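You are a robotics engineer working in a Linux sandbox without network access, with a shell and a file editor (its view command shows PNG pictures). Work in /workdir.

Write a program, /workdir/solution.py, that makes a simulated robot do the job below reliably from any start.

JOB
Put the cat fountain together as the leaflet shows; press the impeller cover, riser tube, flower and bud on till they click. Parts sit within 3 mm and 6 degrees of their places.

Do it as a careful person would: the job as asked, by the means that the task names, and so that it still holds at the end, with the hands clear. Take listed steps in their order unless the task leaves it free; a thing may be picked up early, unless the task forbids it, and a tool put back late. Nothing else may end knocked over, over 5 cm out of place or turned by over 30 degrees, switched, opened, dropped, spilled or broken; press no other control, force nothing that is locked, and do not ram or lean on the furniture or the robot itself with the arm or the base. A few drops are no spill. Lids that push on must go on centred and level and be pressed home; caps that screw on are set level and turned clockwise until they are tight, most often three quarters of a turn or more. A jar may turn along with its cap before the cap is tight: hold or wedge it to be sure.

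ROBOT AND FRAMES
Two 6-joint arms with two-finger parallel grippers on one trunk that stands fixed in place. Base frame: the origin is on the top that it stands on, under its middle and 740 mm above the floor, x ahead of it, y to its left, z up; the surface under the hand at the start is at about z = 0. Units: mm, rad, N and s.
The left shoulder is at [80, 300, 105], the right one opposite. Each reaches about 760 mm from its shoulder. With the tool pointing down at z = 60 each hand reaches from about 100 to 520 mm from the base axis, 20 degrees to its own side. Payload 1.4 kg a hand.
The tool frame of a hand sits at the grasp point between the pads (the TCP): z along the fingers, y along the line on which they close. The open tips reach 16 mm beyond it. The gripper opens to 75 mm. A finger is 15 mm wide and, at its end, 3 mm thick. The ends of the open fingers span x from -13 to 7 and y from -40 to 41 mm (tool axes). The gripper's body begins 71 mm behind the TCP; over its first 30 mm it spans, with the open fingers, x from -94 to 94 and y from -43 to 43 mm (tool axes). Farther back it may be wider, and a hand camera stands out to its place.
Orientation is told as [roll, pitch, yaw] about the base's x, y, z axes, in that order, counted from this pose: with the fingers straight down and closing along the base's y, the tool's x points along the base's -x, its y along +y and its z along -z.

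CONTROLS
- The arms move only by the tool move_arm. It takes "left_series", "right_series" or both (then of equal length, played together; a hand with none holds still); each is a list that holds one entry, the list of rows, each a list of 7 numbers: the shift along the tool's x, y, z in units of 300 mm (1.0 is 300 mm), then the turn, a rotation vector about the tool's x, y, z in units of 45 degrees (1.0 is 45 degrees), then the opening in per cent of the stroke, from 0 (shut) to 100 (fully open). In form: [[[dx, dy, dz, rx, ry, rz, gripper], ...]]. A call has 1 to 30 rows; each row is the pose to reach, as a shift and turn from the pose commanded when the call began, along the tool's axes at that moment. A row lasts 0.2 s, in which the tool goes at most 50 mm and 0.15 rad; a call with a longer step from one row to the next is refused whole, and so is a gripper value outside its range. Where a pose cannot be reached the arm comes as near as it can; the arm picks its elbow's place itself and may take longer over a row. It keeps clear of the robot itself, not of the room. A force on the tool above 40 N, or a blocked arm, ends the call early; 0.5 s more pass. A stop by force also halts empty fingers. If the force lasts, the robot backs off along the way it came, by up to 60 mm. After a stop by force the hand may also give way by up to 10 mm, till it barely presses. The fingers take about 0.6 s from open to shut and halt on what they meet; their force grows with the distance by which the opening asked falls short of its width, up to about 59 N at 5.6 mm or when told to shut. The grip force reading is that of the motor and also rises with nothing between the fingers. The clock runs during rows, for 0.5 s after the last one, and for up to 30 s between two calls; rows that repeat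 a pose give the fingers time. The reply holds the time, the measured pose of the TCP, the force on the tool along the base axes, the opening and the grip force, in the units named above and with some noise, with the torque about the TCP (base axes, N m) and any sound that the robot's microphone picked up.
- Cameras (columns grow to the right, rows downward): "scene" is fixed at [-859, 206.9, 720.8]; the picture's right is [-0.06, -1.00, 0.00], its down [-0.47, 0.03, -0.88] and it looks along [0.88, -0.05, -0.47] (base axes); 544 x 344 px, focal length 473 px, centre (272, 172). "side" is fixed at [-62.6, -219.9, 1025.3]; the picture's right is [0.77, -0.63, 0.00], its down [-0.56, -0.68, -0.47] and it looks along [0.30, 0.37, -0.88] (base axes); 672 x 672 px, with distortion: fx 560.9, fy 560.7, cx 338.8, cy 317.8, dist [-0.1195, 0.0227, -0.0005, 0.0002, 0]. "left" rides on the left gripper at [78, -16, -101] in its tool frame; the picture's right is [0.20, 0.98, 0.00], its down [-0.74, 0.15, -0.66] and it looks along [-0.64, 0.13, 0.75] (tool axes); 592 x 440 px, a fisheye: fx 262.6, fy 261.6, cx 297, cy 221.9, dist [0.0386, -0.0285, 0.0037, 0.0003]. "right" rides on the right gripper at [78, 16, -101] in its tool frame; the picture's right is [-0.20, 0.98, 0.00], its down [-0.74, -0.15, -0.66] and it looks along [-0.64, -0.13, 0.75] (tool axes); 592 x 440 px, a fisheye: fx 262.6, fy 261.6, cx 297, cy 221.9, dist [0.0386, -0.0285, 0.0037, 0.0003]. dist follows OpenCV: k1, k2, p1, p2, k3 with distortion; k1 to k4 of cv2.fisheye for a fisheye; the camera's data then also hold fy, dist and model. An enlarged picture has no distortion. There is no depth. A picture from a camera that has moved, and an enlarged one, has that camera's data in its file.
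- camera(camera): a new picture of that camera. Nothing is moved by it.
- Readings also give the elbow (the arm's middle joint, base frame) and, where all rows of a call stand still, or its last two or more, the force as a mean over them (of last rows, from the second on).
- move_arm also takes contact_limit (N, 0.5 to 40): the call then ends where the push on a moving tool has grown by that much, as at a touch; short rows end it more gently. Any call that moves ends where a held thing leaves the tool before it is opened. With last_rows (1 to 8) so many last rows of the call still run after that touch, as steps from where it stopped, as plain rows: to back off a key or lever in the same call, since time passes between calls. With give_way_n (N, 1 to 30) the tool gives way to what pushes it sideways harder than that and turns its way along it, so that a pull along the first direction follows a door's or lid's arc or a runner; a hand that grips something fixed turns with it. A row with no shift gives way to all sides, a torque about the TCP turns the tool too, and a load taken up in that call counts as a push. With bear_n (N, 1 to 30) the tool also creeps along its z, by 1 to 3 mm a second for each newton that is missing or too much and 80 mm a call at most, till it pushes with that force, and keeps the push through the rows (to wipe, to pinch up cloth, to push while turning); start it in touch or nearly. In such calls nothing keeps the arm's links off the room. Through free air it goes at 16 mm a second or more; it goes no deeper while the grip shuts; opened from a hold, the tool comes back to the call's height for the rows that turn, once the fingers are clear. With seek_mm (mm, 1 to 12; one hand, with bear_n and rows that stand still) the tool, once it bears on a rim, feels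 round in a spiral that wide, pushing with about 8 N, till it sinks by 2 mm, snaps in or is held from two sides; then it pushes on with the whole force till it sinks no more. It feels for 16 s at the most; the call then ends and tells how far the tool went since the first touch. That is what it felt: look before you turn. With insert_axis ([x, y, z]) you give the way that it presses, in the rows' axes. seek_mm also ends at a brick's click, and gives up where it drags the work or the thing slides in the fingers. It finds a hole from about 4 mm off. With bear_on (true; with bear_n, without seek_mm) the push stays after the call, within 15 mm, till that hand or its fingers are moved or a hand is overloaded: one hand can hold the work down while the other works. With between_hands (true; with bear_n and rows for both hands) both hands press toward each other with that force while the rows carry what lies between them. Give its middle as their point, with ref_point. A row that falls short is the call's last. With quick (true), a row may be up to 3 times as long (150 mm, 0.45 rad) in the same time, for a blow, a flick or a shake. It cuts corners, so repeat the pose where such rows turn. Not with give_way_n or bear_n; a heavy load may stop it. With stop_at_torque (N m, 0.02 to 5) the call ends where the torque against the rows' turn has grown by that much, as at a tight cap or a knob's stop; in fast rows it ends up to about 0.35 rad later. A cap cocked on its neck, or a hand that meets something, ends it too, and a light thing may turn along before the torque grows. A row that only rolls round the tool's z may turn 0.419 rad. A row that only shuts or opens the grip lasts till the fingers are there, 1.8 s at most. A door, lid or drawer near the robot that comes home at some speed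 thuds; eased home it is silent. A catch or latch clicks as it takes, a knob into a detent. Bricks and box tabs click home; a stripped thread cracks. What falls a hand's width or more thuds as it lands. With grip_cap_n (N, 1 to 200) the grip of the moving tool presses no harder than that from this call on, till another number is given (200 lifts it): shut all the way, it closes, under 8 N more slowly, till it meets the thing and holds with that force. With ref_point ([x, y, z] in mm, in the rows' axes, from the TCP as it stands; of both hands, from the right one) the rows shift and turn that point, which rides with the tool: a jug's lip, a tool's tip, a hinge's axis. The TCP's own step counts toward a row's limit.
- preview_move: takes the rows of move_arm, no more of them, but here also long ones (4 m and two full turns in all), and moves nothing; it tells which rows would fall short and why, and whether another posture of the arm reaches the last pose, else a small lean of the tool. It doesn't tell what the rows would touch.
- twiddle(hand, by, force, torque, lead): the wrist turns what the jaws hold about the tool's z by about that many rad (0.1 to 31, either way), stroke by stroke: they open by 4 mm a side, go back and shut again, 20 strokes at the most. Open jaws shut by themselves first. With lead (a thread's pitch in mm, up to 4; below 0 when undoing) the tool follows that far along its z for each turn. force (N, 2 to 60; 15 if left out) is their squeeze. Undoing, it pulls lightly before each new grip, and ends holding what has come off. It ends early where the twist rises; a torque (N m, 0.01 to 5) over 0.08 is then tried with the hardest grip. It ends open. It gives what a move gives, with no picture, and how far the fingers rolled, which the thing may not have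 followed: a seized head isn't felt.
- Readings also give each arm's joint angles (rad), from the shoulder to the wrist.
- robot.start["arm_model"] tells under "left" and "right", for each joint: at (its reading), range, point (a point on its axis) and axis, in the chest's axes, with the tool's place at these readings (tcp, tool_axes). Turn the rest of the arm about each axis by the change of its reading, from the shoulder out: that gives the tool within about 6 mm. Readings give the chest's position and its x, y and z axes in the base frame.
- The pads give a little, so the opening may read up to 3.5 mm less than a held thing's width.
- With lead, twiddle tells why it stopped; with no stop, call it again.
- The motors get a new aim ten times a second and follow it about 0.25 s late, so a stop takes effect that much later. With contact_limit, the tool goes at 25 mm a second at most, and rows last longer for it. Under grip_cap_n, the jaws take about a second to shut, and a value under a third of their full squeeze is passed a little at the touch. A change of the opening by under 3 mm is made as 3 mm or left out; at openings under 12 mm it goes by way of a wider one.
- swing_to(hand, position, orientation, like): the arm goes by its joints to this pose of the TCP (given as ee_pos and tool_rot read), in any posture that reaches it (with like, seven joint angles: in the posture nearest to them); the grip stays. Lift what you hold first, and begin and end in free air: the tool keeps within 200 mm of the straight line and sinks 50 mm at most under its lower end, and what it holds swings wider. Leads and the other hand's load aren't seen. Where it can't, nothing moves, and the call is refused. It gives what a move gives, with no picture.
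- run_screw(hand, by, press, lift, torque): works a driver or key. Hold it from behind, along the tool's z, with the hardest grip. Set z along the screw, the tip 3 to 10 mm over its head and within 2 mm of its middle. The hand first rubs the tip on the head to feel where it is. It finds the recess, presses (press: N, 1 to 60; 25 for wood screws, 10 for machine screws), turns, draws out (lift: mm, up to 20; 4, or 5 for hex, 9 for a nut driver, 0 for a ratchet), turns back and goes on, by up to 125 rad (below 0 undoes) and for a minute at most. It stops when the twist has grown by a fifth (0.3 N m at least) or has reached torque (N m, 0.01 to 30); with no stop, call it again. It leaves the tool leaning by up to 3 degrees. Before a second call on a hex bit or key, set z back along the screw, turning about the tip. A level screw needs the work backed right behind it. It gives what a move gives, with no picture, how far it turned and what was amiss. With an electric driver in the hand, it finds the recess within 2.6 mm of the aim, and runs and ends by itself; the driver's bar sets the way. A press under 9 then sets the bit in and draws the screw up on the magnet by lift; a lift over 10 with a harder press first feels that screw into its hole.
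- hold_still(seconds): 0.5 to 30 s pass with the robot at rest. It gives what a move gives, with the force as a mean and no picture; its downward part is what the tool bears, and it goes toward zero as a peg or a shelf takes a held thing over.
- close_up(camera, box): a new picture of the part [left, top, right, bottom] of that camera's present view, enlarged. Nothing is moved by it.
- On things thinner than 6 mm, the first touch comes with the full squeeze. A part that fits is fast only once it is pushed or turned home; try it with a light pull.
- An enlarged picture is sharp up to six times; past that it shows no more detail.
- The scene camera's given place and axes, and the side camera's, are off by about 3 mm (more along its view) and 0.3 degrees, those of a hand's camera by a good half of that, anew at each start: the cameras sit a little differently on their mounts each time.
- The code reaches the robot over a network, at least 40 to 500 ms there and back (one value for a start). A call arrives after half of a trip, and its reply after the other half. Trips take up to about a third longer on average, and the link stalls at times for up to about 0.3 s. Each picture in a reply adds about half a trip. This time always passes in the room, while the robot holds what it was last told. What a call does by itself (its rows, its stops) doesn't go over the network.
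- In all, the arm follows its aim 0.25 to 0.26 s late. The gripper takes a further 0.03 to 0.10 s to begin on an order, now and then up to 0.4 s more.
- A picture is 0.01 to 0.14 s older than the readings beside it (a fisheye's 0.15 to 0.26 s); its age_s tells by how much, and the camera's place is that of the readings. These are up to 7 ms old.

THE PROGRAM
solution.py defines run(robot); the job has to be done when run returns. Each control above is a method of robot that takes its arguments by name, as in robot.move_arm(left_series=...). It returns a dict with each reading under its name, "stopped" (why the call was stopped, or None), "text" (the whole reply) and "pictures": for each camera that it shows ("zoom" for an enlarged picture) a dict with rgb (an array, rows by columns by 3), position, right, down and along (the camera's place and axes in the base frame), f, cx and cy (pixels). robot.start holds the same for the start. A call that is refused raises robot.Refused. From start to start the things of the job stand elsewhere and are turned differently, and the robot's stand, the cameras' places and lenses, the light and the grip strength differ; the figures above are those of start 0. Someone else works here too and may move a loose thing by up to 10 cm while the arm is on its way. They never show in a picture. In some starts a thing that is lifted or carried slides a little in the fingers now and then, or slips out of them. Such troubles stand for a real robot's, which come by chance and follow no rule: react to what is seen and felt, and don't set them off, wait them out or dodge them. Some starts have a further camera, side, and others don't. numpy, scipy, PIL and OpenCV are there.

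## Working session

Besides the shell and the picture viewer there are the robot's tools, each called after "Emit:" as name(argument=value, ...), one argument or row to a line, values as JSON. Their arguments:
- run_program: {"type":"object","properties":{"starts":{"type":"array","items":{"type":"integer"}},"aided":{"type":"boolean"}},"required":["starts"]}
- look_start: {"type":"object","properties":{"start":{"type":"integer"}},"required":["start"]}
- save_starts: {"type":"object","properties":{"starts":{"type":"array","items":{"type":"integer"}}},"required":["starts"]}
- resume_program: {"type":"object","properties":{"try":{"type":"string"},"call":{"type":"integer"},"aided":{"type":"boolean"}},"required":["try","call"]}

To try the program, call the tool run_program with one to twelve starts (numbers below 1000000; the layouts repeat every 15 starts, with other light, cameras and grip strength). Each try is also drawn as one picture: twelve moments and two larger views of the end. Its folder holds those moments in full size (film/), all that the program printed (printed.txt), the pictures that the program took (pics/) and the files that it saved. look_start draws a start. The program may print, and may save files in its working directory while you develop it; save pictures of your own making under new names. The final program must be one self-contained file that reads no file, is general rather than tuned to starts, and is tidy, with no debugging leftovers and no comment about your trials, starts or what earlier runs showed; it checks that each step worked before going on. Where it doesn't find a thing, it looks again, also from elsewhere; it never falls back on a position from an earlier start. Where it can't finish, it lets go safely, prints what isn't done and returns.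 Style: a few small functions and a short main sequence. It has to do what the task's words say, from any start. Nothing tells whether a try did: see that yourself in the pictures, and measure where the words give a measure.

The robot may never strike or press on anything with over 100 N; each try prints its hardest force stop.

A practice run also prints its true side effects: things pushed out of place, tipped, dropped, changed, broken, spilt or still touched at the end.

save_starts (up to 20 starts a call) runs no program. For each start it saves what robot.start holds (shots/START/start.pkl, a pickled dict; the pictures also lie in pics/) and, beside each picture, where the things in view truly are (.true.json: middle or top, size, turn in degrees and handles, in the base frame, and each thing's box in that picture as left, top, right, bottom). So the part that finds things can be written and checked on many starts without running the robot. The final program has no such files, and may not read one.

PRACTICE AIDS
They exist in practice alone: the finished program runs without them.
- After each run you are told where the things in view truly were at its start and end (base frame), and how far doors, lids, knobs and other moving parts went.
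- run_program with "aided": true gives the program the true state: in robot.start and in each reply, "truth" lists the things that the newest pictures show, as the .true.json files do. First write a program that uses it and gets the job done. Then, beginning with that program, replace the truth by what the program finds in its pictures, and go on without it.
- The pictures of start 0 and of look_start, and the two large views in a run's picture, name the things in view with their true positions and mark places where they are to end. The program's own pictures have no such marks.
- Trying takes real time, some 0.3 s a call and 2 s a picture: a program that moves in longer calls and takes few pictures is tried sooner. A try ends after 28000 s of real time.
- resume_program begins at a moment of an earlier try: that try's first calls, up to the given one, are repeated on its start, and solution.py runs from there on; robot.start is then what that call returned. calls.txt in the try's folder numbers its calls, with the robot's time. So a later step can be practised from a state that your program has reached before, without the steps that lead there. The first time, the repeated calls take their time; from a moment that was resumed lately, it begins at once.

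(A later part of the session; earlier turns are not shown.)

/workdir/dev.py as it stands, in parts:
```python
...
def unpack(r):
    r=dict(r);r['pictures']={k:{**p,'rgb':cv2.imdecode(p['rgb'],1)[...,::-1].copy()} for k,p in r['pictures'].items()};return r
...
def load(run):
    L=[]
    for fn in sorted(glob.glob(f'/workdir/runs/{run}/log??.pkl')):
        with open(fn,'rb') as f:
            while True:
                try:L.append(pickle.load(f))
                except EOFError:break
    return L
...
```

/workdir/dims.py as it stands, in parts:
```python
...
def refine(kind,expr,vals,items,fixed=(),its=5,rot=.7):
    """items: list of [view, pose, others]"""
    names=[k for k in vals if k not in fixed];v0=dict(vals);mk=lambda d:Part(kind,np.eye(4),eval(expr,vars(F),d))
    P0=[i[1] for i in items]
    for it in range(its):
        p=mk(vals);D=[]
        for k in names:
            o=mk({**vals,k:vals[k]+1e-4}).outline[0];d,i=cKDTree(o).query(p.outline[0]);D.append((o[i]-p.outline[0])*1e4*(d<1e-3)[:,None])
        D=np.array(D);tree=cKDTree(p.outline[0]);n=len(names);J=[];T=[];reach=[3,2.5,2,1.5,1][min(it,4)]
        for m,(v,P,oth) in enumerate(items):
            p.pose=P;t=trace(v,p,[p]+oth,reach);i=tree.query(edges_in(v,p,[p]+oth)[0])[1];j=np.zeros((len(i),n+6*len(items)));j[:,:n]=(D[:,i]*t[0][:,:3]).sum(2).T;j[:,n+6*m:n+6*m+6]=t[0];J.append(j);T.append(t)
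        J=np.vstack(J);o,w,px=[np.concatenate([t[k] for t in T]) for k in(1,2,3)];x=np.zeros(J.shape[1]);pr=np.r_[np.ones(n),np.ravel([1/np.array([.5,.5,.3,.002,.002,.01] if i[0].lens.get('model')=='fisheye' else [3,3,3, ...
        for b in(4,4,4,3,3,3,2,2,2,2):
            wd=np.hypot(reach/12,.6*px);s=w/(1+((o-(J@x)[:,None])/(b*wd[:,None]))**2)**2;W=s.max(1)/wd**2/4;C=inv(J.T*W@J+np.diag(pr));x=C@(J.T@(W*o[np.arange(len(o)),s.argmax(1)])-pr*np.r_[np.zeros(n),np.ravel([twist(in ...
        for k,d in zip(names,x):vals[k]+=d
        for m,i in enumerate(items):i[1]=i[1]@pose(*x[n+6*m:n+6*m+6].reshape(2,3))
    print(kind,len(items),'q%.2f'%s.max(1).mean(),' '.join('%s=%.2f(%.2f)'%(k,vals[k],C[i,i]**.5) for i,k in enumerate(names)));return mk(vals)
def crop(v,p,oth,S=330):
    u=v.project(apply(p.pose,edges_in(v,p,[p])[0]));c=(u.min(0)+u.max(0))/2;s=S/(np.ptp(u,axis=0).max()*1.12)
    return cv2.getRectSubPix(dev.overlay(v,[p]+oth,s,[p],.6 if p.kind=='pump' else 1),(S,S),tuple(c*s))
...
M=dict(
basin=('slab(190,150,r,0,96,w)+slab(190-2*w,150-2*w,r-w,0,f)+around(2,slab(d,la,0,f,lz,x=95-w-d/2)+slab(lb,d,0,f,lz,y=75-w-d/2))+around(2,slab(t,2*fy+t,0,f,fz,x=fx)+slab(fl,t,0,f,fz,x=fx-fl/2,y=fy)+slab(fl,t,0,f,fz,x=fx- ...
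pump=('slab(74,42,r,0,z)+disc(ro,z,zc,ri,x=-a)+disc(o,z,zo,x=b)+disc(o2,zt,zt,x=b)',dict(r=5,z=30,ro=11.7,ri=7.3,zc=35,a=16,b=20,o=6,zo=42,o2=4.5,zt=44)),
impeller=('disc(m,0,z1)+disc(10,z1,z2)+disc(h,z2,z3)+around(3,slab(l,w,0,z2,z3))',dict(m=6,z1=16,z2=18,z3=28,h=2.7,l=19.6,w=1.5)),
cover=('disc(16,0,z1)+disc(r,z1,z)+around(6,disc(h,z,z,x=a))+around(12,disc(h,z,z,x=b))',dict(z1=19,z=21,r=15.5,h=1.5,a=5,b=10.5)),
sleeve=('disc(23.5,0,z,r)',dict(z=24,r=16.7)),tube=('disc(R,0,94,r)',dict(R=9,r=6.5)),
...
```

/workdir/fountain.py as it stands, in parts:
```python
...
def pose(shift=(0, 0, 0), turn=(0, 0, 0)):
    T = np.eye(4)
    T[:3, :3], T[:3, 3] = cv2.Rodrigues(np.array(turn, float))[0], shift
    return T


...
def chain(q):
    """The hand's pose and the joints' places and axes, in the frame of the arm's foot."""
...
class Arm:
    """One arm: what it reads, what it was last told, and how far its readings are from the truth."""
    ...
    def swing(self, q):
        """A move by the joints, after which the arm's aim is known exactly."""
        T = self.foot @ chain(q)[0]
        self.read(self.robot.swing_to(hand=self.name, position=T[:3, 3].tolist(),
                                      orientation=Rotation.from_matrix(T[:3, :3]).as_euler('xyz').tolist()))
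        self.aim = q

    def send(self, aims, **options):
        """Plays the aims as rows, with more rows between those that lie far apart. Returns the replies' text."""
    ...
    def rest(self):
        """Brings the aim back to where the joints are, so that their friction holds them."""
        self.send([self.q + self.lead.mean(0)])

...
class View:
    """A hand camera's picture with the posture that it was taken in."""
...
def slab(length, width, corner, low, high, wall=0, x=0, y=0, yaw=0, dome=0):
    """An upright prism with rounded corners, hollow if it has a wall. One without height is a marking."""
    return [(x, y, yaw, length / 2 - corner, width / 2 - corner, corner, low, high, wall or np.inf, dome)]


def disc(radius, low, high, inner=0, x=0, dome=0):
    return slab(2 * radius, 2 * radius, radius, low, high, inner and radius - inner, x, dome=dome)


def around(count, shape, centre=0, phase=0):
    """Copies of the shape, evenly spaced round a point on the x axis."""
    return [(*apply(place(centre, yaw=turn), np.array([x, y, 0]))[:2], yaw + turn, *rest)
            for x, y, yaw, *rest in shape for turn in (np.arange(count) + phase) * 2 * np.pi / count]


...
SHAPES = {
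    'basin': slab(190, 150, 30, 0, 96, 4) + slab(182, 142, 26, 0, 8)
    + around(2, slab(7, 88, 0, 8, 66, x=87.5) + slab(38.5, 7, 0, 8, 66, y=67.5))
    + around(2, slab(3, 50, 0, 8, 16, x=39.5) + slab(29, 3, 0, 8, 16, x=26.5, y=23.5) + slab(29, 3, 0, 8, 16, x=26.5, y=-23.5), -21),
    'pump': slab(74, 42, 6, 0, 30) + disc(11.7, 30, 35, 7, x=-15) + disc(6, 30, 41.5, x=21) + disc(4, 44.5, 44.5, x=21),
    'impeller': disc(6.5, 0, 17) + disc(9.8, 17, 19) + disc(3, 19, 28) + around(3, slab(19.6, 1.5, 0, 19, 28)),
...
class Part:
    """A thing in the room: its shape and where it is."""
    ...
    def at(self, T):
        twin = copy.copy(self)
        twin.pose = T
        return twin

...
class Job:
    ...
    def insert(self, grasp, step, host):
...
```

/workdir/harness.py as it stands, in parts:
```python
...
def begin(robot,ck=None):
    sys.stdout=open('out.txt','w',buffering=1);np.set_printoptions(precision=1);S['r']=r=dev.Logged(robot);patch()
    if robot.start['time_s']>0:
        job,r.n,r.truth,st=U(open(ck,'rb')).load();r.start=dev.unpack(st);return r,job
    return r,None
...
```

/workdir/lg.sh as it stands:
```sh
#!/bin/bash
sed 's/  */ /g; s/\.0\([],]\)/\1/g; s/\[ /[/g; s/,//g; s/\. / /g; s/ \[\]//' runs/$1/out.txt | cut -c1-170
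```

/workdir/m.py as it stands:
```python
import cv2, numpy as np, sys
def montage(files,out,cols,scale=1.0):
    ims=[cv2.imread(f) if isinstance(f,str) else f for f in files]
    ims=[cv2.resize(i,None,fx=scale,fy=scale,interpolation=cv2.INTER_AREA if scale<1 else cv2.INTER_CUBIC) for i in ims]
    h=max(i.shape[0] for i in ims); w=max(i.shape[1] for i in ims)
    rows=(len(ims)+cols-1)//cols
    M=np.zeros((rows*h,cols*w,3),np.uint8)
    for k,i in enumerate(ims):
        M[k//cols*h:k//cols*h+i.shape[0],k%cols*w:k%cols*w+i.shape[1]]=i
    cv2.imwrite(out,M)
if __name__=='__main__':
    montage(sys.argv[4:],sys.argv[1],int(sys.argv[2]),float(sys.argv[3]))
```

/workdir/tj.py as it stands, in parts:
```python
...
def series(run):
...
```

Emit:
run_program(
  starts=[35,41,36,42],
  aided=true,
)

```text
start 35: the program ran to its end; ended at 275 s after 149 calls; force stops 0; side effects: none; picture: runs/018_start35/film.png
truly, at the start (base frame, mm): fountain basin middle [214.0, 209.0, 48.0], turned -98.0 degrees; fountain pump middle [460.0, 369.0, 22.0], turned 25.0 degrees; pump impeller middle [382.0, 245.0, 14.0], turned 31.0 degrees; sponge sleeve middle [403.0, 685.0, 12.0], turned 78.0 degrees; filter deck middle [308.0, 443.0, 11.0], turned -97.0 degrees; carbon filter middle [408.0, -161.0, 8.0], turned -43.0 degrees; carbon filter middle [360.0, -275.0, 8.0], turned -1.0 degrees; drinking dish middle [164.0, -12.0, 13.0], turned -10.0 degrees; impeller cover middle [413.0, 297.0, 11.0], turned -152.0 degrees; riser tube middle [416.0, 3.0, 53.0], turned -75.0 degrees; flower spout middle [298.0, 592.0, 15.0], turned -20.0 degrees; flower bud middle [334.0, -159.0, 9.0], turned 126.0 degrees; leaflet middle [628.0, 274.0, 133.0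], turned -93.0 degrees; drying stand middle [408.0, 34.0, 12.0], turned -75.0 degrees
truly, at the end (base frame, mm): fountain basin middle [214.0, 209.0, 48.0], turned -98.0 degrees; fountain pump middle [217.0, 230.0, 30.0], turned -99.0 degrees; pump impeller middle [220.0, 245.0, 41.0], turned -98.0 degrees; filter deck middle [308.0, 443.0, 11.0], turned -97.0 degrees; carbon filter middle [408.0, -161.0, 8.0], turned -43.0 degrees; carbon filter middle [360.0, -275.0, 8.0], turned -1.0 degrees; drinking dish middle [164.0, -12.0, 13.0], turned -10.0 degrees; impeller cover middle [219.0, 245.0, 50.0], turned 67.0 degrees; riser tube middle [416.0, 3.0, 53.0], turned -75.0 degrees; flower spout middle [298.0, 592.0, 15.0], turned -20.0 degrees; flower bud middle [334.0, -159.0, 9.0], turned 126.0 degrees; drying stand middle [408.0, 34.0, 12.0], turned -75.0 degrees; leaflet middle [628.0, 274.0, 133.0], turned -93.0 degrees

start 41: the program ran to its end; ended at 200 s after 102 calls; force stops 0; side effects: cf impeller is still touched; picture: runs/018_start41/film.png
truly, at the start (base frame, mm): fountain basin middle [272.0, 82.0, 48.0], turned 179.0 degrees; fountain pump middle [428.0, 240.0, 22.0], turned -107.0 degrees; pump impeller middle [487.0, -265.0, 14.0], turned -75.0 degrees; sponge sleeve middle [192.0, 523.0, 12.0], turned 99.0 degrees; filter deck middle [244.0, 308.0, 11.0], turned 28.0 degrees; carbon filter middle [487.0, 57.0, 8.0], turned 153.0 degrees; carbon filter middle [523.0, -128.0, 8.0], turned -50.0 degrees; drinking dish middle [259.0, -157.0, 13.0], turned -108.0 degrees; impeller cover middle [460.0, 367.0, 11.0], turned 124.0 degrees; riser tube middle [423.0, -133.0, 53.0], turned -91.0 degrees; flower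 spout middle [459.0, 490.0, 15.0], turned -113.0 degrees; flower bud middle [472.0, -334.0, 9.0], turned -21.0 degrees; drying stand middle [424.0, -101.0, 12.0], turned -91.0 degrees; leaflet middle [631.0, 330.0, 133.0], turned -97.0 degrees
truly, at the end (base frame, mm): fountain basin middle [272.0, 82.0, 48.0], turned 179.0 degrees; fountain pump middle [292.0, 83.0, 30.0], turned 179.0 degrees; pump impeller middle [485.0, -266.0, 38.0], turned -75.0 degrees; sponge sleeve middle [192.0, 523.0, 12.0], turned 99.0 degrees; filter deck middle [244.0, 308.0, 11.0], turned 28.0 degrees; carbon filter middle [487.0, 57.0, 8.0], turned 153.0 degrees; carbon filter middle [523.0, -128.0, 8.0], turned -50.0 degrees; drinking dish middle [259.0, -157.0, 13.0], turned -108.0 degrees; impeller cover middle [460.0, 367.0, 11.0], turned 124.0 degrees; riser tube middle [423.0, -133.0, 53.0], turned -91.0 degrees; flower spout middle [459.0, 490.0, 15.0], turned -113.0 degrees; flower bud middle [472.0, -334.0, 9.0], turned -21.0 degrees; drying stand middle [424.0, -101.0, 12.0], turned -91.0 degrees; leaflet middle [631.0, 330.0, 133.0], turned -97.0 degrees

start 36: the program ran to its end; ended at 223 s after 151 calls; force stops 0; side effects: none; picture: runs/018_start36/film.png
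truly, at the start (base frame, mm): fountain basin middle [298.0, 79.0, 48.0], turned -118.0 degrees; fountain pump middle [479.0, 201.0, 22.0], turned 126.0 degrees; pump impeller middle [476.0, 35.0, 14.0], turned -68.0 degrees; sponge sleeve middle [436.0, 378.0, 12.0], turned 93.0 degrees; filter deck middle [280.0, 313.0, 11.0], turned 9.0 degrees; carbon filter middle [278.0, -413.0, 8.0], turned 22.0 degrees; carbon filter middle [517.0, -301.0, 8.0], turned -13.0 degrees; drinking dish middle [319.0, -167.0, 13.0], turned -86.0 degrees; impeller cover middle [464.0, 297.0, 11.0], turned -162.0 degrees; riser tube middle [483.0, -175.0, 53.0], turned -90.0 degrees; flower spout middle [333.0, 524.0, 15.0], turned -92.0 degrees; flower bud middle [246.0, -307.0, 9.0], turned 97.0 degrees; drying stand middle [483.0, -143.0, 12.0], turned -90.0 degrees; leaflet middle [675.0, 41.0, 133.0], turned -100.0 degrees
truly, at the end (base frame, mm): fountain basin middle [298.0, 79.0, 48.0], turned -118.0 degrees; fountain pump middle [308.0, 99.0, 30.0], turned -118.0 degrees; pump impeller middle [416.0, 89.0, 9.0], turned -66.0 degrees; sponge sleeve middle [436.0, 378.0, 12.0], turned 93.0 degrees; filter deck middle [280.0, 313.0, 11.0], turned 9.0 degrees; carbon filter middle [278.0, -413.0, 8.0], turned 22.0 degrees; carbon filter middle [517.0, -301.0, 8.0], turned -13.0 degrees; drinking dish middle [319.0, -167.0, 13.0], turned -86.0 degrees; impeller cover middle [464.0, 297.0, 11.0], turned -162.0 degrees; riser tube middle [483.0, -175.0, 53.0], turned -90.0 degrees; flower spout middle [333.0, 524.0, 15.0], turned -92.0 degrees; flower bud middle [246.0, -307.0, 9.0], turned 97.0 degrees; drying stand middle [483.0, -143.0, 12.0], turned -90.0 degrees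; leaflet middle [675.0, 41.0, 133.0], turned -100.0 degrees

start 42: the program ran to its end; ended at 308 s after 178 calls; force stops 0; side effects: none; picture: runs/018_start42/film.png
truly, at the start (base frame, mm): fountain basin middle [245.0, 77.0, 48.0], turned -82.0 degrees; fountain pump middle [402.0, 139.0, 22.0], turned -170.0 degrees; pump impeller middle [410.0, -300.0, 14.0], turned -119.0 degrees; sponge sleeve middle [500.0, 409.0, 12.0], turned -25.0 degrees; filter deck middle [228.0, 346.0, 11.0], turned -82.0 degrees; carbon filter middle [422.0, -440.0, 8.0], turned 4.0 degrees; carbon filter middle [505.0, -228.0, 8.0], turned 75.0 degrees; drinking dish middle [245.0, -156.0, 13.0], turned -101.0 degrees; impeller cover middle [458.0, 522.0, 11.0], turned 170.0 degrees; riser tube middle [384.0, -177.0, 53.0], turned -109.0 degrees; flower spout middle [432.0, 318.0, 15.0], turned -74.0 degrees; flower bud middle [138.0, -364.0, 9.0], turned -7.0 degrees; drying stand middle [395.0, -147.0, 12.0], turned -109.0 degrees; leaflet middle [600.0, 40.0, 133.0], turned -99.0 degrees
truly, at the end (base frame, mm): fountain basin middle [245.0, 77.0, 48.0], turned -82.0 degrees; fountain pump middle [242.0, 97.0, 30.0], turned -83.0 degrees; pump impeller middle [239.0, 112.0, 41.0], turned -112.0 degrees; sponge sleeve middle [500.0, 409.0, 12.0], turned -25.0 degrees; filter deck middle [228.0, 346.0, 11.0], turned -82.0 degrees; carbon filter middle [422.0, -440.0, 8.0], turned 4.0 degrees; carbon filter middle [505.0, -228.0, 8.0], turned 75.0 degrees; drinking dish middle [245.0, -156.0, 13.0], turned -101.0 degrees; impeller cover middle [240.0, 112.0, 49.0], turned 8.0 degrees; riser tube middle [384.0, -177.0, 53.0], turned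 -109.0 degrees; flower spout middle [432.0, 318.0, 15.0], turned -74.0 degrees; flower bud middle [138.0, -364.0, 9.0], turned -7.0 degrees; drying stand middle [395.0, -147.0, 12.0], turned -109.0 degrees; leaflet middle [600.0, 40.0, 133.0], turned -99.0 degrees
```

```bash
cd /workdir; for s in 35 41 36 42; do echo "## $s"; ./lg.sh 018_start$s | grep -v 'held\|fit \|nudged\|sink' | sed 's/gripped \([0-9.]*\).*/g\1/; s/\(press [0-9]*\) \[[^]]*\] \[[^]]*\]/\1/; s/^[0-9]* \([dpg]\)/\1/' | tr '\n' ' ' | sed 's/[0-9]* ==/\n&/g'; echo; done
```

```text
## 35

47 == pump left 18.0 False g41.9 dip 0 0 [0.2 0 -3.6] 
77 == impeller left 0.0 False g18.6 dip 0 0 [0.3 -0.6 -3.2] 
109 == cover left 0.0 False g30.2 dip 0 0 [-1.1 0.4 -4.2] press 12 press 20 press 26 press 32 no hand reaches the place of the sleeve 
## 41

47 == pump left 12.0 False g41.8 dip 0 0 [1 0.3 1.2] dip 0 0 [-0.2 -0.1 -2.7] 
89 == impeller right 6.0 False g18.7 the right arm does not reach 
## 36

47 == pump left 12.0 False g41.7 dip 0 0 [1.2 -0.7 2.1] dip 0 0 [-0.3 -2.1 1.3] dip 0.9 0 [0.1 -0.2 -0.7] 
115 == impeller left 10.0 False g0.0 dip 0 0 [-0.1 -0.3 0.2] 
## 42

47 == pump left 12.0 [420 150.] g41.6 
67 == pump left 6.0 False g41.8 dip 0 0 [0 -0.6 0.8] dip 0 0 [-0.4 1.1 -2.6] 
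104 == impeller right 6.0 False g18.6 dip 0 0 [0.3 -0.1 -0.1] 
139 == cover left 0.0 False g31.0 dip 0 0 [-0.4 -0.1 -1.9] press 12 press 20 ['heard: snap'] no hand reaches the place of the sleeve 
```

```bash
cd /workdir && ./lg.sh 018_start35 | grep -v held | awk '$1>124'; ./lg.sh 018_start41 | tail -4;  ./lg.sh 018_start36 | grep -v 'held\|nudged'| awk '$1>56&&$1<130'; python m.py v/a.png 4 .7 runs/018_start36/f0[56]*basin* runs/018_start36/f1[12]*imp*.jpg $(ls runs/018_start35/f*cover* | tail -2)
```

```text
126 fit cover 0.72 moved [-0.9 -0.1 0.1 -0.6 2.1 -0.7] err [-0 -0.8 2.8] true [219 245 104] 2
127 fit pump 0.71 moved [-0.5 -0.3 0.4 0 0.2 -0.3] err [-0.3 -0.6 3.4] true [217 230 30] 0
130 fit pump 0.67 moved [0 0.3 -0.3 0 -0.2 0.6] err [0 -0.6 3.2] true [217 230 30] 0
136 nudged 6 [-0.8 0.8 -4.4 0 ]
137 dip 0 0 [-1.1 0.4 -4.2]
138 sink [-0.9 0.6 5.7] [3.4 -2.5 4.3]
139 sink [-1.2 0.2 4.8] [0 0.5 11.1]
140 sink [-1.4 -0.2 4.6] [-1 -1.6 13.8]
141 press 12 [0.6 -1.6 3 -0.5 0 -0.1] [-2.1 -2.5 22.5]
142 press 20 [-0.4 -3.6 0.5 -0.4 -0 0.1] [-1.9 -4.3 27 ]
143 press 26 [-0.1 -3.7 -0.4 -0.3 -0.2 0.1] [-4.2 -1.4 29.7]
144 press 32 [0.3 -3.6 -0.9 -0.4 -0.2 0.2] [-5.4 1.7 31.9]
145 fit cover 0.69 moved [-0.3 -0.2 0.2 -1 1.1 -0.6] err [-2.6 -1.6 -3.3] true [218 246 54] 3
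149 fit cover 0.77 moved [-0.4 -0.1 1.6 0 0.3 -0.1] err [0.1 -1 3 ] true [219 245 50] 0
no hand reaches the place of the sleeve
100 gripped 18.7 [0.3 -0.2 0.2]
102 fit impeller 0.67 moved [0.1 1.3 -0.1 1.3 -0.5 -0 ] err [3 0.8 -0.4] true [485 -266 38] 1
102 held [0.5 0.2 -0.2 -0.5 -1.3 0 ]
the right arm does not reach
57 gripped 41.7 [-0.1 -0.2 -0.1]
59 fit pump 0.68 moved [-0.5 -0.8 0.9 -0.1 0.2 -0.3] err [-0.1 1.7 2.3] true [478 203 46] 1
62 fit pump 0.69 moved [0.9 0 -1.3 -0.1 -2.1 0 ] err [-2.2 -0.8 2.6] true [310 98 73] 3
63 fit basin 0.71 moved [0.1 -0.9 0.2 0 0.6 0.2] err [-1 -0 0.2] true [298 79 48] 0
66 fit basin 0.65 moved [0.3 0 0.1 -0.1 -0.2 0.1] err [-1.1 -0.2 0.3] true [298 79 48] 0
79 dip 0 0 [1.2 -0.7 2.1]
80 sink [1.2 -1 9.4] [3.1 -1.3 10 ]
81 fit pump 0.67 moved [-0.2 -0 0.1 0.1 0.6 0 ] err [-2.1 -1.6 2.1] true [310 98 38] 0
88 dip 0 0 [-0.3 -2.1 1.3]
89 sink [0.5 -1 7.7] [3.9 -2.4 9.9]
90 fit pump 0.68 moved [0.2 -0 0.1 -0 -0.1 0.1] err [-2.3 -2 1.8] true [309 97 38] 1
107 dip 0.9 0 [0.1 -0.2 -0.7]
108 sink [-1.7 -1.5 2.5] [3.4 -6.4 4 ]
109 sink [-1.6 -1.2 1.6] [2.3 -6.1 10.7]
110 sink [-1.8 -1.3 1.7] [2.4 -3.7 11.5]
111 fit pump 0.64 moved [-0.8 0 -0.2 0.1 0.7 0 ] err [-2.3 -1.3 1.8] true [308 99 30] 0
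115 fit pump 0.72 moved [0.6 -1.4 2 0.2 -0.2 -0.5] err [-2.8 -1.3 2.7] true [308 99 30] 0
115 == impeller left 10.0 False
117 fit impeller 0.02 moved [0.1 2.6 0.1 -0 0 7.1] err [62.4 -53.1 5.1] true [416 89 9] 78
119 fit impeller 0.03 moved [2 -0.8 -0.8 -0 0.1 -54.6] err [62.6 -55.2 4.3] true [416 89 9] 78
```

View /workdir/v/a.png

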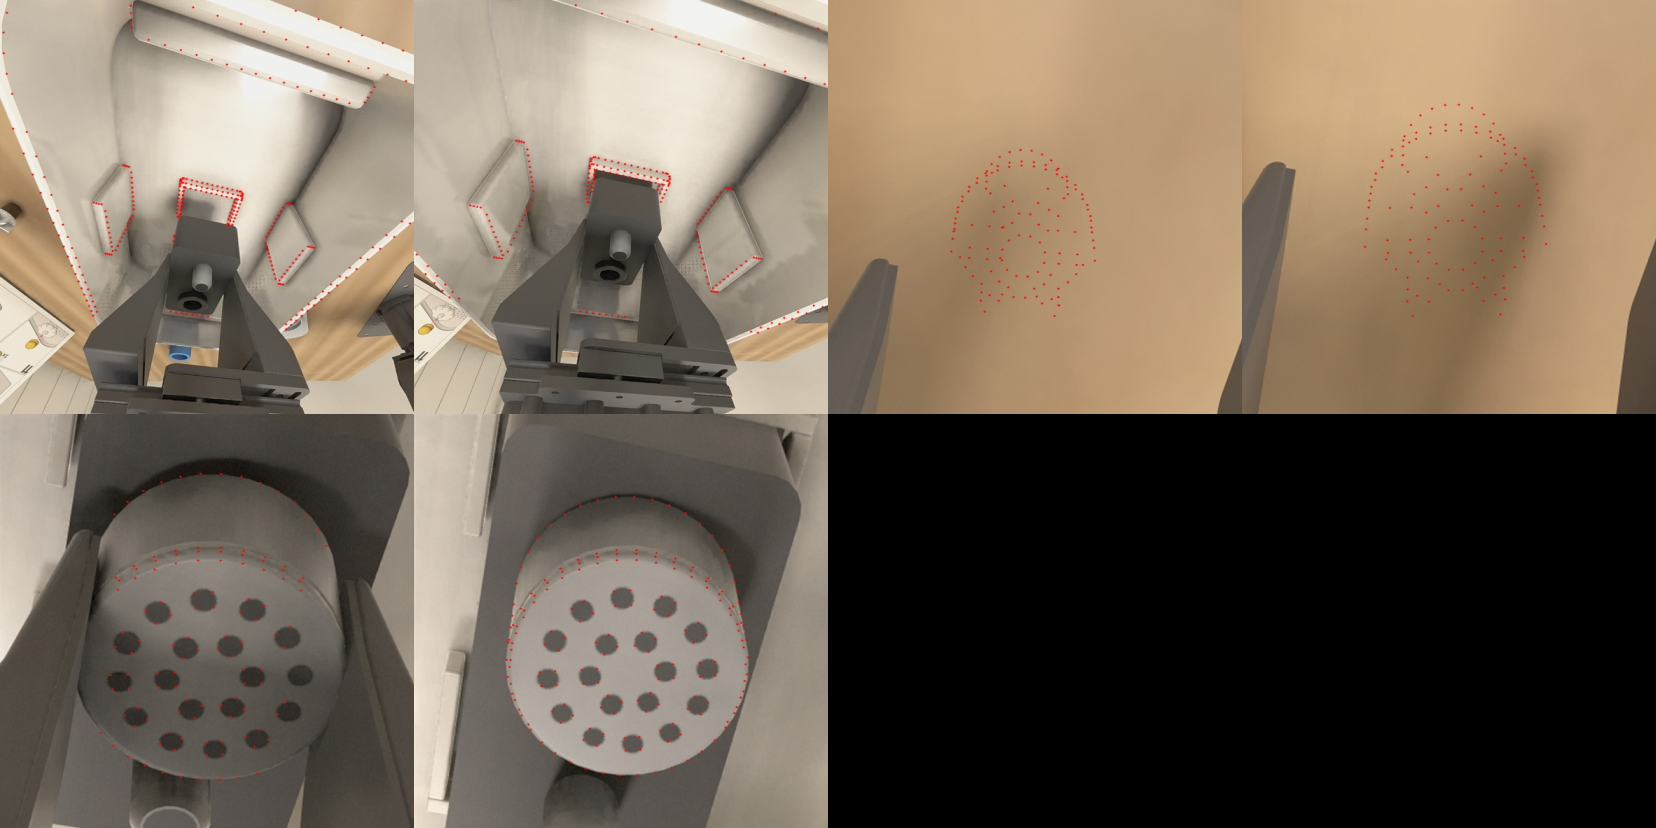

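```bash
cd /workdir && export OMP_NUM_THREADS=1 && cat > tt.py <<'E'
# truth changes over a run
import sys,dev,numpy as np
last={}
for k,(n,kw,r) in enumerate(dev.load(sys.argv[1])):
    if isinstance(r,str):print(k,n,'REFUSED',r);continue
    x=[l for l in r.get('text','').split('\n') if l and not l.startswith(('left_','right_','chest','time','left joints','right joints'))]
    if n in('move_arm','swing_to') and(x or r['stopped']):print(k,x,r['stopped'])
    for t in r.get('truth') or []:
        m=dev.NAMES[t['name']]
        if m not in sys.argv[2:]:continue
        s=(t['centre'],t['tilt'])
        if last.get(m,(0,0))[0]!=s:print(k,n,m,s,'(last seen',last.get(m,(0,0))[1],')')
        if r.get('pictures') or last[m][0]!=s:last[m]=s,k
E
python tt.py 018_start36 impeller | head; cat > rf.py <<'E'
import sys,glob,pickle,dev,dims,m
from fountain import *
def fits(pat):
    for fn in sorted(glob.glob(f'runs/{pat}/fits.pkl')):
        with open(fn,'rb') as f:
            while True:
                try:d=pickle.load(f);d['run']=fn.split('/')[1];yield d
                except EOFError:break
PC={k:Part(k,np.eye(4)) for k in SHAPES}
def item(d):
    v=View.__new__(View);v.lens=dev.unpack(d['lens'])['pictures'][0];v.rgb=v.lens['rgb'];v.pose=d['cam'];v.lines=None;v.clear=np.unpackbits(d['clear']).reshape(800,800)
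    return [v,d['pose'],[PC[k].at(T) for k,T in d['others']]]
def go(kind,expr,vals,pat,fixed=(),n=14,show=None,qmin=.4):
    D=[d for d in fits(pat) if d['kind']==kind and d['q']>qmin];D=D[::max(1,len(D)//n)];I=[item(d) for d in D]
    p=dims.refine(kind,expr,vals,I,fixed,its=4)
    return [dims.crop(i[0],p.at(i[1]),i[2],640) for i in I[::max(1,len(I)//3)][:3]]
E
sed -i 's/reach=\[3,2.5,2,1.5,1\]\[min(it,4)\]/reach=[2,1.2,.8,.8,.8][min(it,4)]/' dims.py
python - <<'E'
from rf import *
o=go('pump','slab(74,W,r,z0,z)+disc(ro,z,zc,ri,x=-a)+disc(o,z,zo,x=b)+disc(o2,zt,zt,x=b)',dict(W=42,r=6,z0=0,z=30,ro=11.7,ri=7,zc=35,a=15,b=21,o=6,zo=41.5,o2=4,zt=44.5),'018*',('z',))
go('impeller','disc(m,z0,z1)+disc(9.8,z1,z2)+disc(h,z2,28)+around(3,slab(l,w,0,z2,28))',dict(z0=0,m=6.5,z1=17,z2=19,h=3,l=19.6,w=1.5),'018*')
go('cover','disc(16,0,z1)+disc(r,z1,z2)+around(6,disc(h,z,z,x=a))+around(12,disc(h,z,z,x=b))',dict(z1=19,z2=20.5,z=21,r=15.5,h=1.4,a=5,b=10.5),'018*')
o+=go('basin',dims.M['basin'][0],dict(r=30,w=4,f=8,d=7,la=88,lb=38.5,lz=66,t=3,fx=39.5,fy=23.5,fz=16,fl=27.5,c=-21),'018*')
m.montage(o,'v/a.png',3)
E
```

```text
0 start impeller ([476.0, 35.0, 14.0], 0) (last seen 0 )
116 move_arm impeller ([416.0, 89.0, 9.0], 78) (last seen 115 )
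pump 20 q0.67 W=41.94(0.06) r=5.16(0.07) z0=-0.05(0.11) ro=11.88(0.02) ri=7.18(0.02) zc=35.41(0.03) a=15.03(0.03) b=21.00(0.04) o=6.00(0.02) zo=42.11(0.05) o2=3.89(0.02) zt=44.12(0.05)
impeller 15 q0.76 z0=1.09(0.13) m=6.68(0.03) z1=17.27(0.06) z2=19.41(0.05) h=3.04(0.01) l=19.53(0.04) w=1.50(0.02)
cover 12 q0.77 z1=19.88(0.09) z2=19.92(0.09) z=20.80(0.09) r=15.96(0.02) h=1.42(0.01) a=4.99(0.02) b=10.53(0.01)
basin 8 q0.68 r=29.17(0.13) w=4.11(0.03) f=7.85(0.19) d=6.10(0.05) la=86.69(0.28) lb=36.88(0.18) lz=66.65(0.10) t=2.90(0.07) fx=39.13(0.11) fy=23.64(0.06) fz=15.80(0.25) fl=27.51(0.27) c=-20.94(0.08)
```

View /workdir/v/a.png

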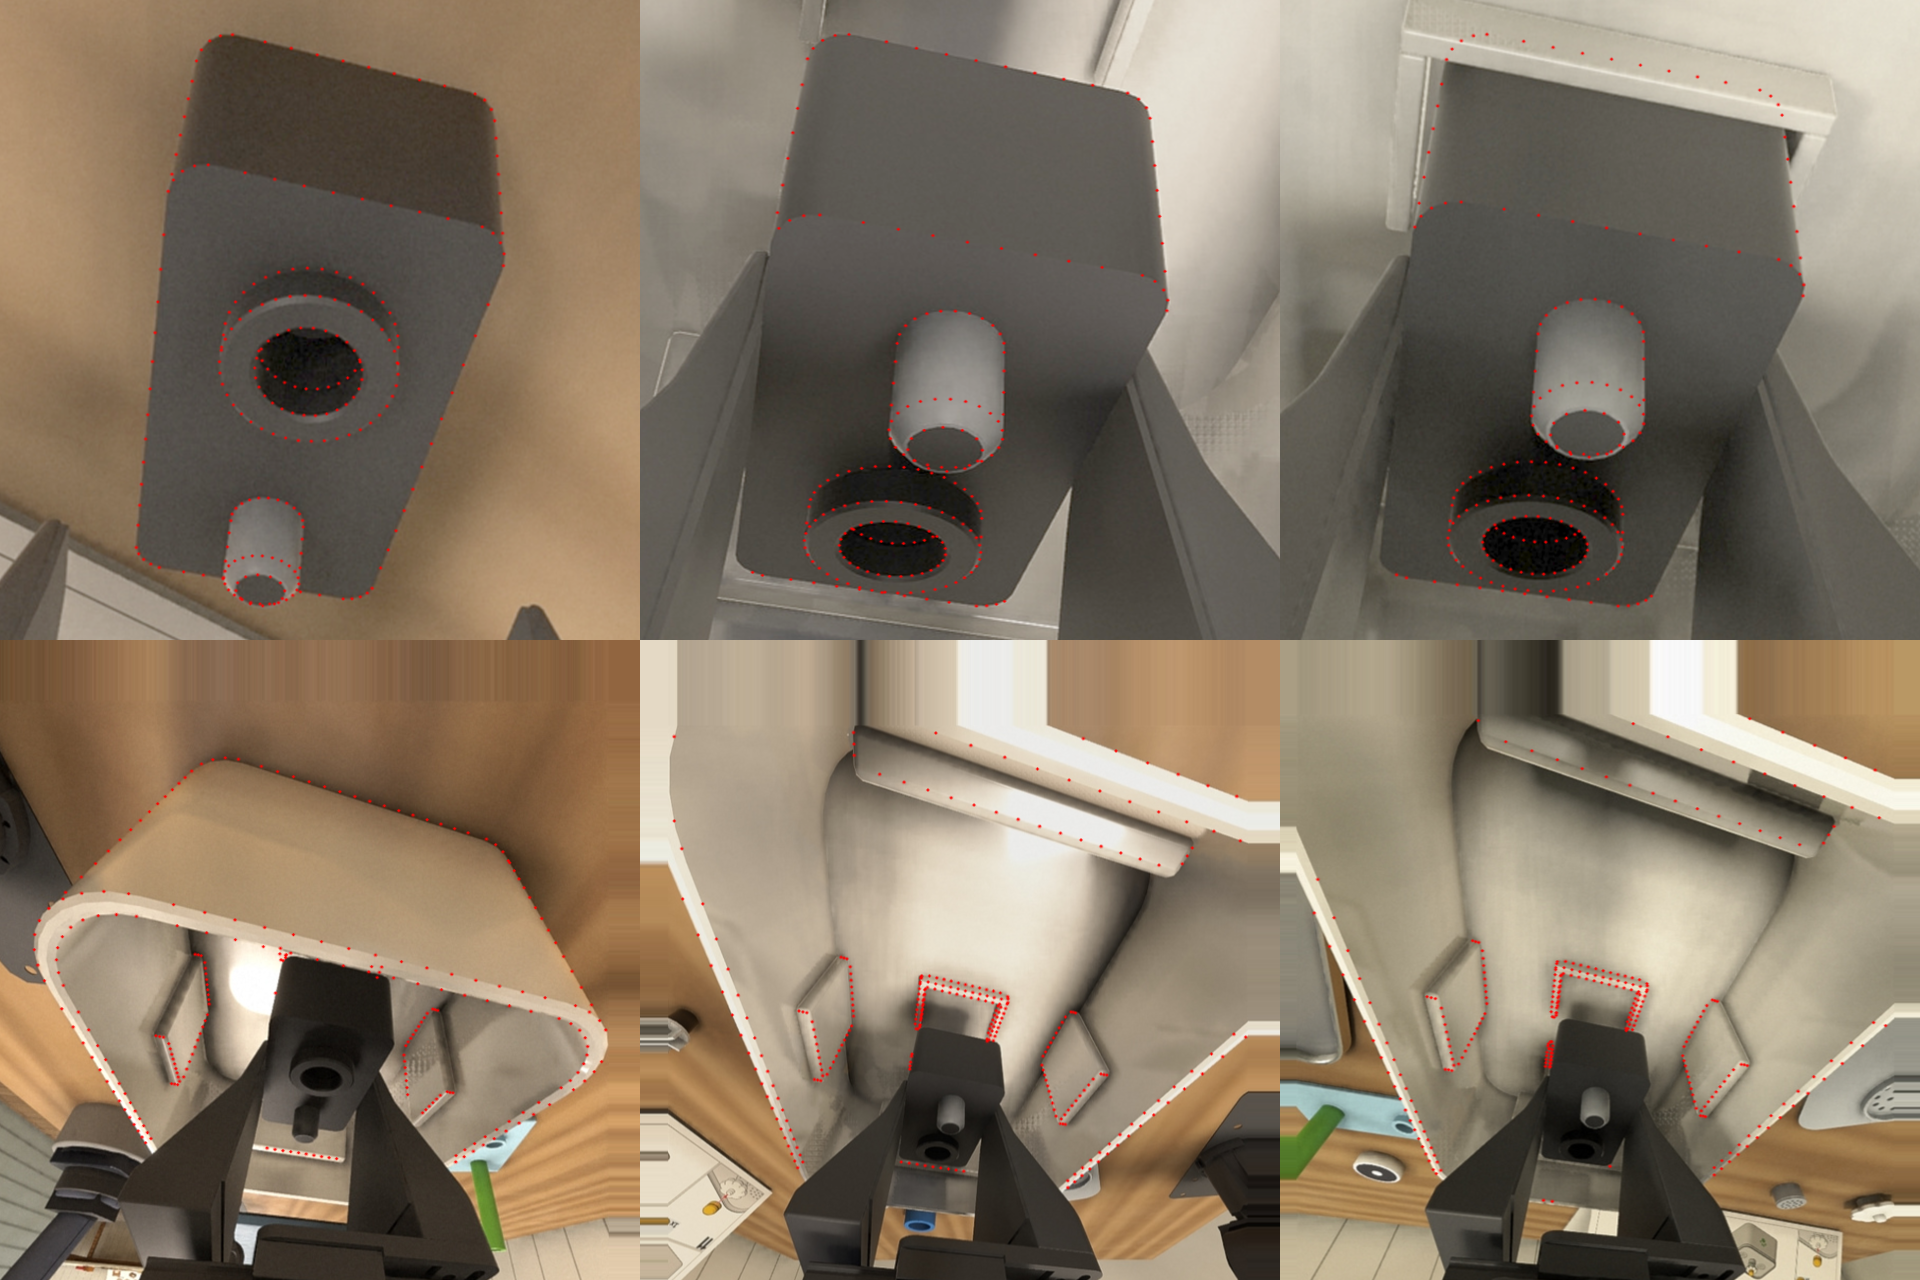

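```bash
cd /workdir && export OMP_NUM_THREADS=1 && python tj.py 018_start36 66 107 | sed 's/tau.*//; s/move_//; s/  */ /g; s/\. / /g' | awk '$1<80||$1>90'; python - <<'E'
import dev,tj,numpy as np,fountain as F
L=dev.load('018_start36')
for k,n,a,rows,dq,e,tau,r in tj.series('018_start36'):
    if k==115:
        T=a.foot@F.chain(a.aim)[0]
        print([tuple((T@F.pose(np.array(v[:3])*[-300,300,-300]))[:3,3].astype(int).tolist()) for v in L[116][1]['left_series'][0]][::2])
E
```

```text
66 close 0 dq [ 0 -2.6 2.3 -2.8 -1.3 -0.3]
67 1 dq [ 1.1 2 -2.6 3 -2.2 -1.1] aim-q [ -0 -1 -1 -14 -9 1.] 
68 1 dq [ 1.7 0.3 -0.4 -0.6 0 -1 ] aim-q [ -1 -1 -1 -16 -1 0.] 
69 1 dq [ 1.6 -0.5 0.2 -1.2 0.3 -0.6] aim-q [ -1 -1 -2 -16 -1 -0.] 
70 1 dq [-0.2 -0.2 0.1 -3.1 0.3 0.4] aim-q [ 1 -1 -1 -15 -1 -1.] 
71 1 dq [-1.3 1.2 -0.9 -0.1 0.2 0.7] aim-q [ 2 -2 -0 9 -1 -2.] 
72 1 dq [-0.3 -0.4 0.5 -0.3 0.1 -1.1] aim-q [ 1 -1 -2 12 -1 0.] 
73 1 dq [-0.4 -0.8 0.3 0 -0 0.4] aim-q [ 1 -0 -2 14 -1 -1.] 
74 1 dq [-0.2 0.2 -0.2 0.1 -0 0.2] aim-q [ 1 -1 -1 16 -1 -1.] 
75 1 dq [-1 -0 0.3 10.5 0.4 -0.2] aim-q [ 2 -1 -2 7 -1 -1.] 
76 1 dq [ 0.4 0.6 -0.3 -3.9 -1.1 1.1] aim-q [ 0 -2 -1 -14 1 -2.] 
77 1 dq [ 0.4 -0 0.2 -2.3 0.3 -0.7] aim-q [ 0 -1 -2 -15 -1 -0.] 
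78 1 dq [ 0.2 -0.3 0.2 -4.4 0.5 0.4] aim-q [ 1 -1 -1 -12 -1 -1.] 
79 6 dq [-1.1 8 -0.7 -0.3 0.7 -0.5] aim-q [ 2 25 -1 -1 -1 -0.] 
91 4 dq [ 4.1 -0.8 -0.9 11.7 1.9 -3.6] aim-q [ 9 -19 -19 14 14 -13.] 
92 1 dq [-0.8 0 0.3 -4.6 2.5 0.3] aim-q [ 2 -2 -3 -11 16 -2.] 
93 1 dq [ 0.2 0.3 0.1 -4.2 1.1 -0.7] aim-q [ 1 -3 -2 -9 20 -1.] 
94 1 dq [-1.9 -1.3 1.1 1 5 0.2] aim-q [ 3 -1 -3 10 21 -2.] 
95 1 dq [-2.1 0.9 -1.2 0.4 0.7 0.2] aim-q [ 3 -3 -1 -1 23 -2.] 
96 1 dq [-0.2 -0.4 0.5 -1.3 0.1 0.1] aim-q [ 1 -2 -3 0 24 -2.] 
97 1 dq [-0.3 0.4 -0.4 1.6 0.6 0.5] aim-q [ 2 -3 -2 9 26 -2.] 
98 1 dq [-1.1 0.5 -0.7 0.3 -0 0.5] aim-q [ 2 -3 -2 -1 28 -2.] 
99 1 dq [ 0.1 0.2 -0.2 0 0 -0.1] aim-q [ 1 -2 -2 -1 30 -1.] 
100 1 dq [ 1.2 0 -0.1 -0.1 0.1 -0.6] aim-q [ 0 -2 -2 -1 33 -1.] 
101 1 dq [ 2.4 -0.4 0.7 -1.7 0.1 -0.5] aim-q [-1 -2 -3 1 35 -1.] 
102 1 dq [-0 -0.3 0.5 0.9 0 -1.2] aim-q [ 1 -2 -3 10 38 -0.] 
103 1 dq [-0 0.8 -1 0.5 -0.1 1.5] aim-q [ 1 -3 -1 -1 40 -3.] 
104 1 dq [ 0.5 0.4 -0.1 -1.4 0.2 -0.7] aim-q [ 1 -3 -2 0 43 -1.] 
105 1 dq [-1.5 -1.4 1 0.9 0.2 -0.3] aim-q [ 3 -1 -3 10 45 -1.] 
106 1 dq [-2.7 -0.5 0.5 -1.2 2.1 1.3] aim-q [ 4 -2 -3 0 45 -3.] 
107 6 dq [ 0.5 9.4 -2.2 2.7 -3.3 -0.5] aim-q [ 1 14 -0 -4 2 -1.] 
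[(300, 93, 106), (302, 95, 132), (307, 86, 165), (308, 81, 191), (351, 69, 192), (395, 65, 200), (435, 58, 194), (468, 44, 171), (476, 39, 140), (476, 39, 111), (477, 38, 87), (476, 38, 67), (476, 38, 67)]
```

```bash
cd /workdir
cat > solution.py <<'E'
import sys
sys.path.insert(0,'/workdir')
from fountain import *
import harness as H
def run(robot):
    robot,job=H.begin(robot)
    a=Arm(robot,'left');a.swing(a.q+[0,-.15,-.05,0,0,0]);q=np.array([0.3,.1,-.1,-.3,0,0]);a.send([q]*4);a.rest()
    for amp in(14,18,22,26,32,40):
        for s in(1,-1):
            o=[]
            for k in range(5):
                e=np.array([0,1,0,1,1,1]);q0=a.q;c=np.where(e,a.q,a.aim);a.send([c+e*s*amp/1000,c]);o.append((a.q-q0)[e>0]*1e3)
            print(s*amp,*np.array(o).T.round().astype(int))
E
```

```text
(no output)
```

Emit:
run_program(
  starts=[36],
)

```text
start 36: the program ran to its end; ended at 63 s after 63 calls; force stops 0; side effects: none; picture: runs/019_start36/film.png
truly, at the start (base frame, mm): fountain basin middle [298.0, 79.0, 48.0], turned -118.0 degrees; fountain pump middle [479.0, 201.0, 22.0], turned 126.0 degrees; pump impeller middle [476.0, 35.0, 14.0], turned -68.0 degrees; sponge sleeve middle [436.0, 378.0, 12.0], turned 93.0 degrees; filter deck middle [280.0, 313.0, 11.0], turned 9.0 degrees; carbon filter middle [278.0, -413.0, 8.0], turned 22.0 degrees; carbon filter middle [517.0, -301.0, 8.0], turned -13.0 degrees; drinking dish middle [319.0, -167.0, 13.0], turned -86.0 degrees; impeller cover middle [464.0, 297.0, 11.0], turned -162.0 degrees; riser tube middle [483.0, -175.0, 53.0], turned -90.0 degrees; flower spout middle [333.0, 524.0, 15.0], turned -92.0 degrees; flower bud middle [246.0, -307.0, 9.0], turned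 97.0 degrees; drying stand middle [483.0, -143.0, 12.0], turned -90.0 degrees; leaflet middle [675.0, 41.0, 133.0], turned -100.0 degrees
truly, at the end (base frame, mm): fountain basin middle [298.0, 79.0, 48.0], turned -118.0 degrees; fountain pump middle [479.0, 201.0, 22.0], turned 126.0 degrees; pump impeller middle [476.0, 35.0, 14.0], turned -68.0 degrees; sponge sleeve middle [436.0, 378.0, 12.0], turned 93.0 degrees; filter deck middle [280.0, 313.0, 11.0], turned 9.0 degrees; carbon filter middle [278.0, -413.0, 8.0], turned 22.0 degrees; carbon filter middle [517.0, -301.0, 8.0], turned -13.0 degrees; drinking dish middle [319.0, -167.0, 13.0], turned -86.0 degrees; impeller cover middle [464.0, 297.0, 11.0], turned -162.0 degrees; riser tube middle [483.0, -175.0, 53.0], turned -90.0 degrees; flower spout middle [333.0, 524.0, 15.0], turned -92.0 degrees; flower bud middle [246.0, -307.0, 9.0], turned 97.0 degrees; drying stand middle [483.0, -143.0, 12.0], turned -90.0 degrees; leaflet middle [675.0, 41.0, 133.0], turned -100.0 degrees
```

```bash
cd /workdir && cat runs/019_start36/out.txt
```

```text
14 [1 0 0 0 0] [-1  0  0  0  0] [0 0 0 0 1] [0 1 0 0 0]
-14 [0 0 0 0 0] [0 0 0 0 0] [-1 -1  0  2  0] [-1 -1  0  1 -1]
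18 [0 0 0 0 0] [0 0 0 0 1] [1 0 0 0 0] [1 0 0 2 1]
-18 [ 0  0  0 -1  0] [ 0  0  0 -1  0] [-1  0  0  0  1] [-2 -1  1 -1  0]
22 [ 0  0  1 -1  0] [ 0  0  2 -2  0] [ 1 -1  1  0  1] [4 1 1 2 3]
-22 [0 0 0 0 0] [0 0 0 0 0] [-2  0  0 -1  0] [-1 -1 -2 -3 -2]
26 [ 2 -1  4  2  1] [1 1 4 3 2] [3 1 2 3 3] [4 2 2 3 4]
-26 [-1  1 -1 -1  1] [-1  1 -1 -1  0] [-2 -2 -3 -1  1] [-5 -3 -3 -3  0]
32 [0 2 2 0 0] [1 2 2 0 0] [5 6 7 3 5] [8 7 8 4 5]
-32 [-1 -1 -1  0 -1] [-2 -3 -3  0 -4] [-4 -2 -1 -3 -1] [-8 -4 -4 -4 -3]
40 [9 4 9 5 7] [5 4 5 3 8] [8 5 6 9 8] [11  9 10 10  7]
-40 [-4 -1 -1  0 -3] [-8 -5 -4 -3 -4] [-5 -6 -5 -6 -7] [ -8  -7  -7  -7 -11]
```

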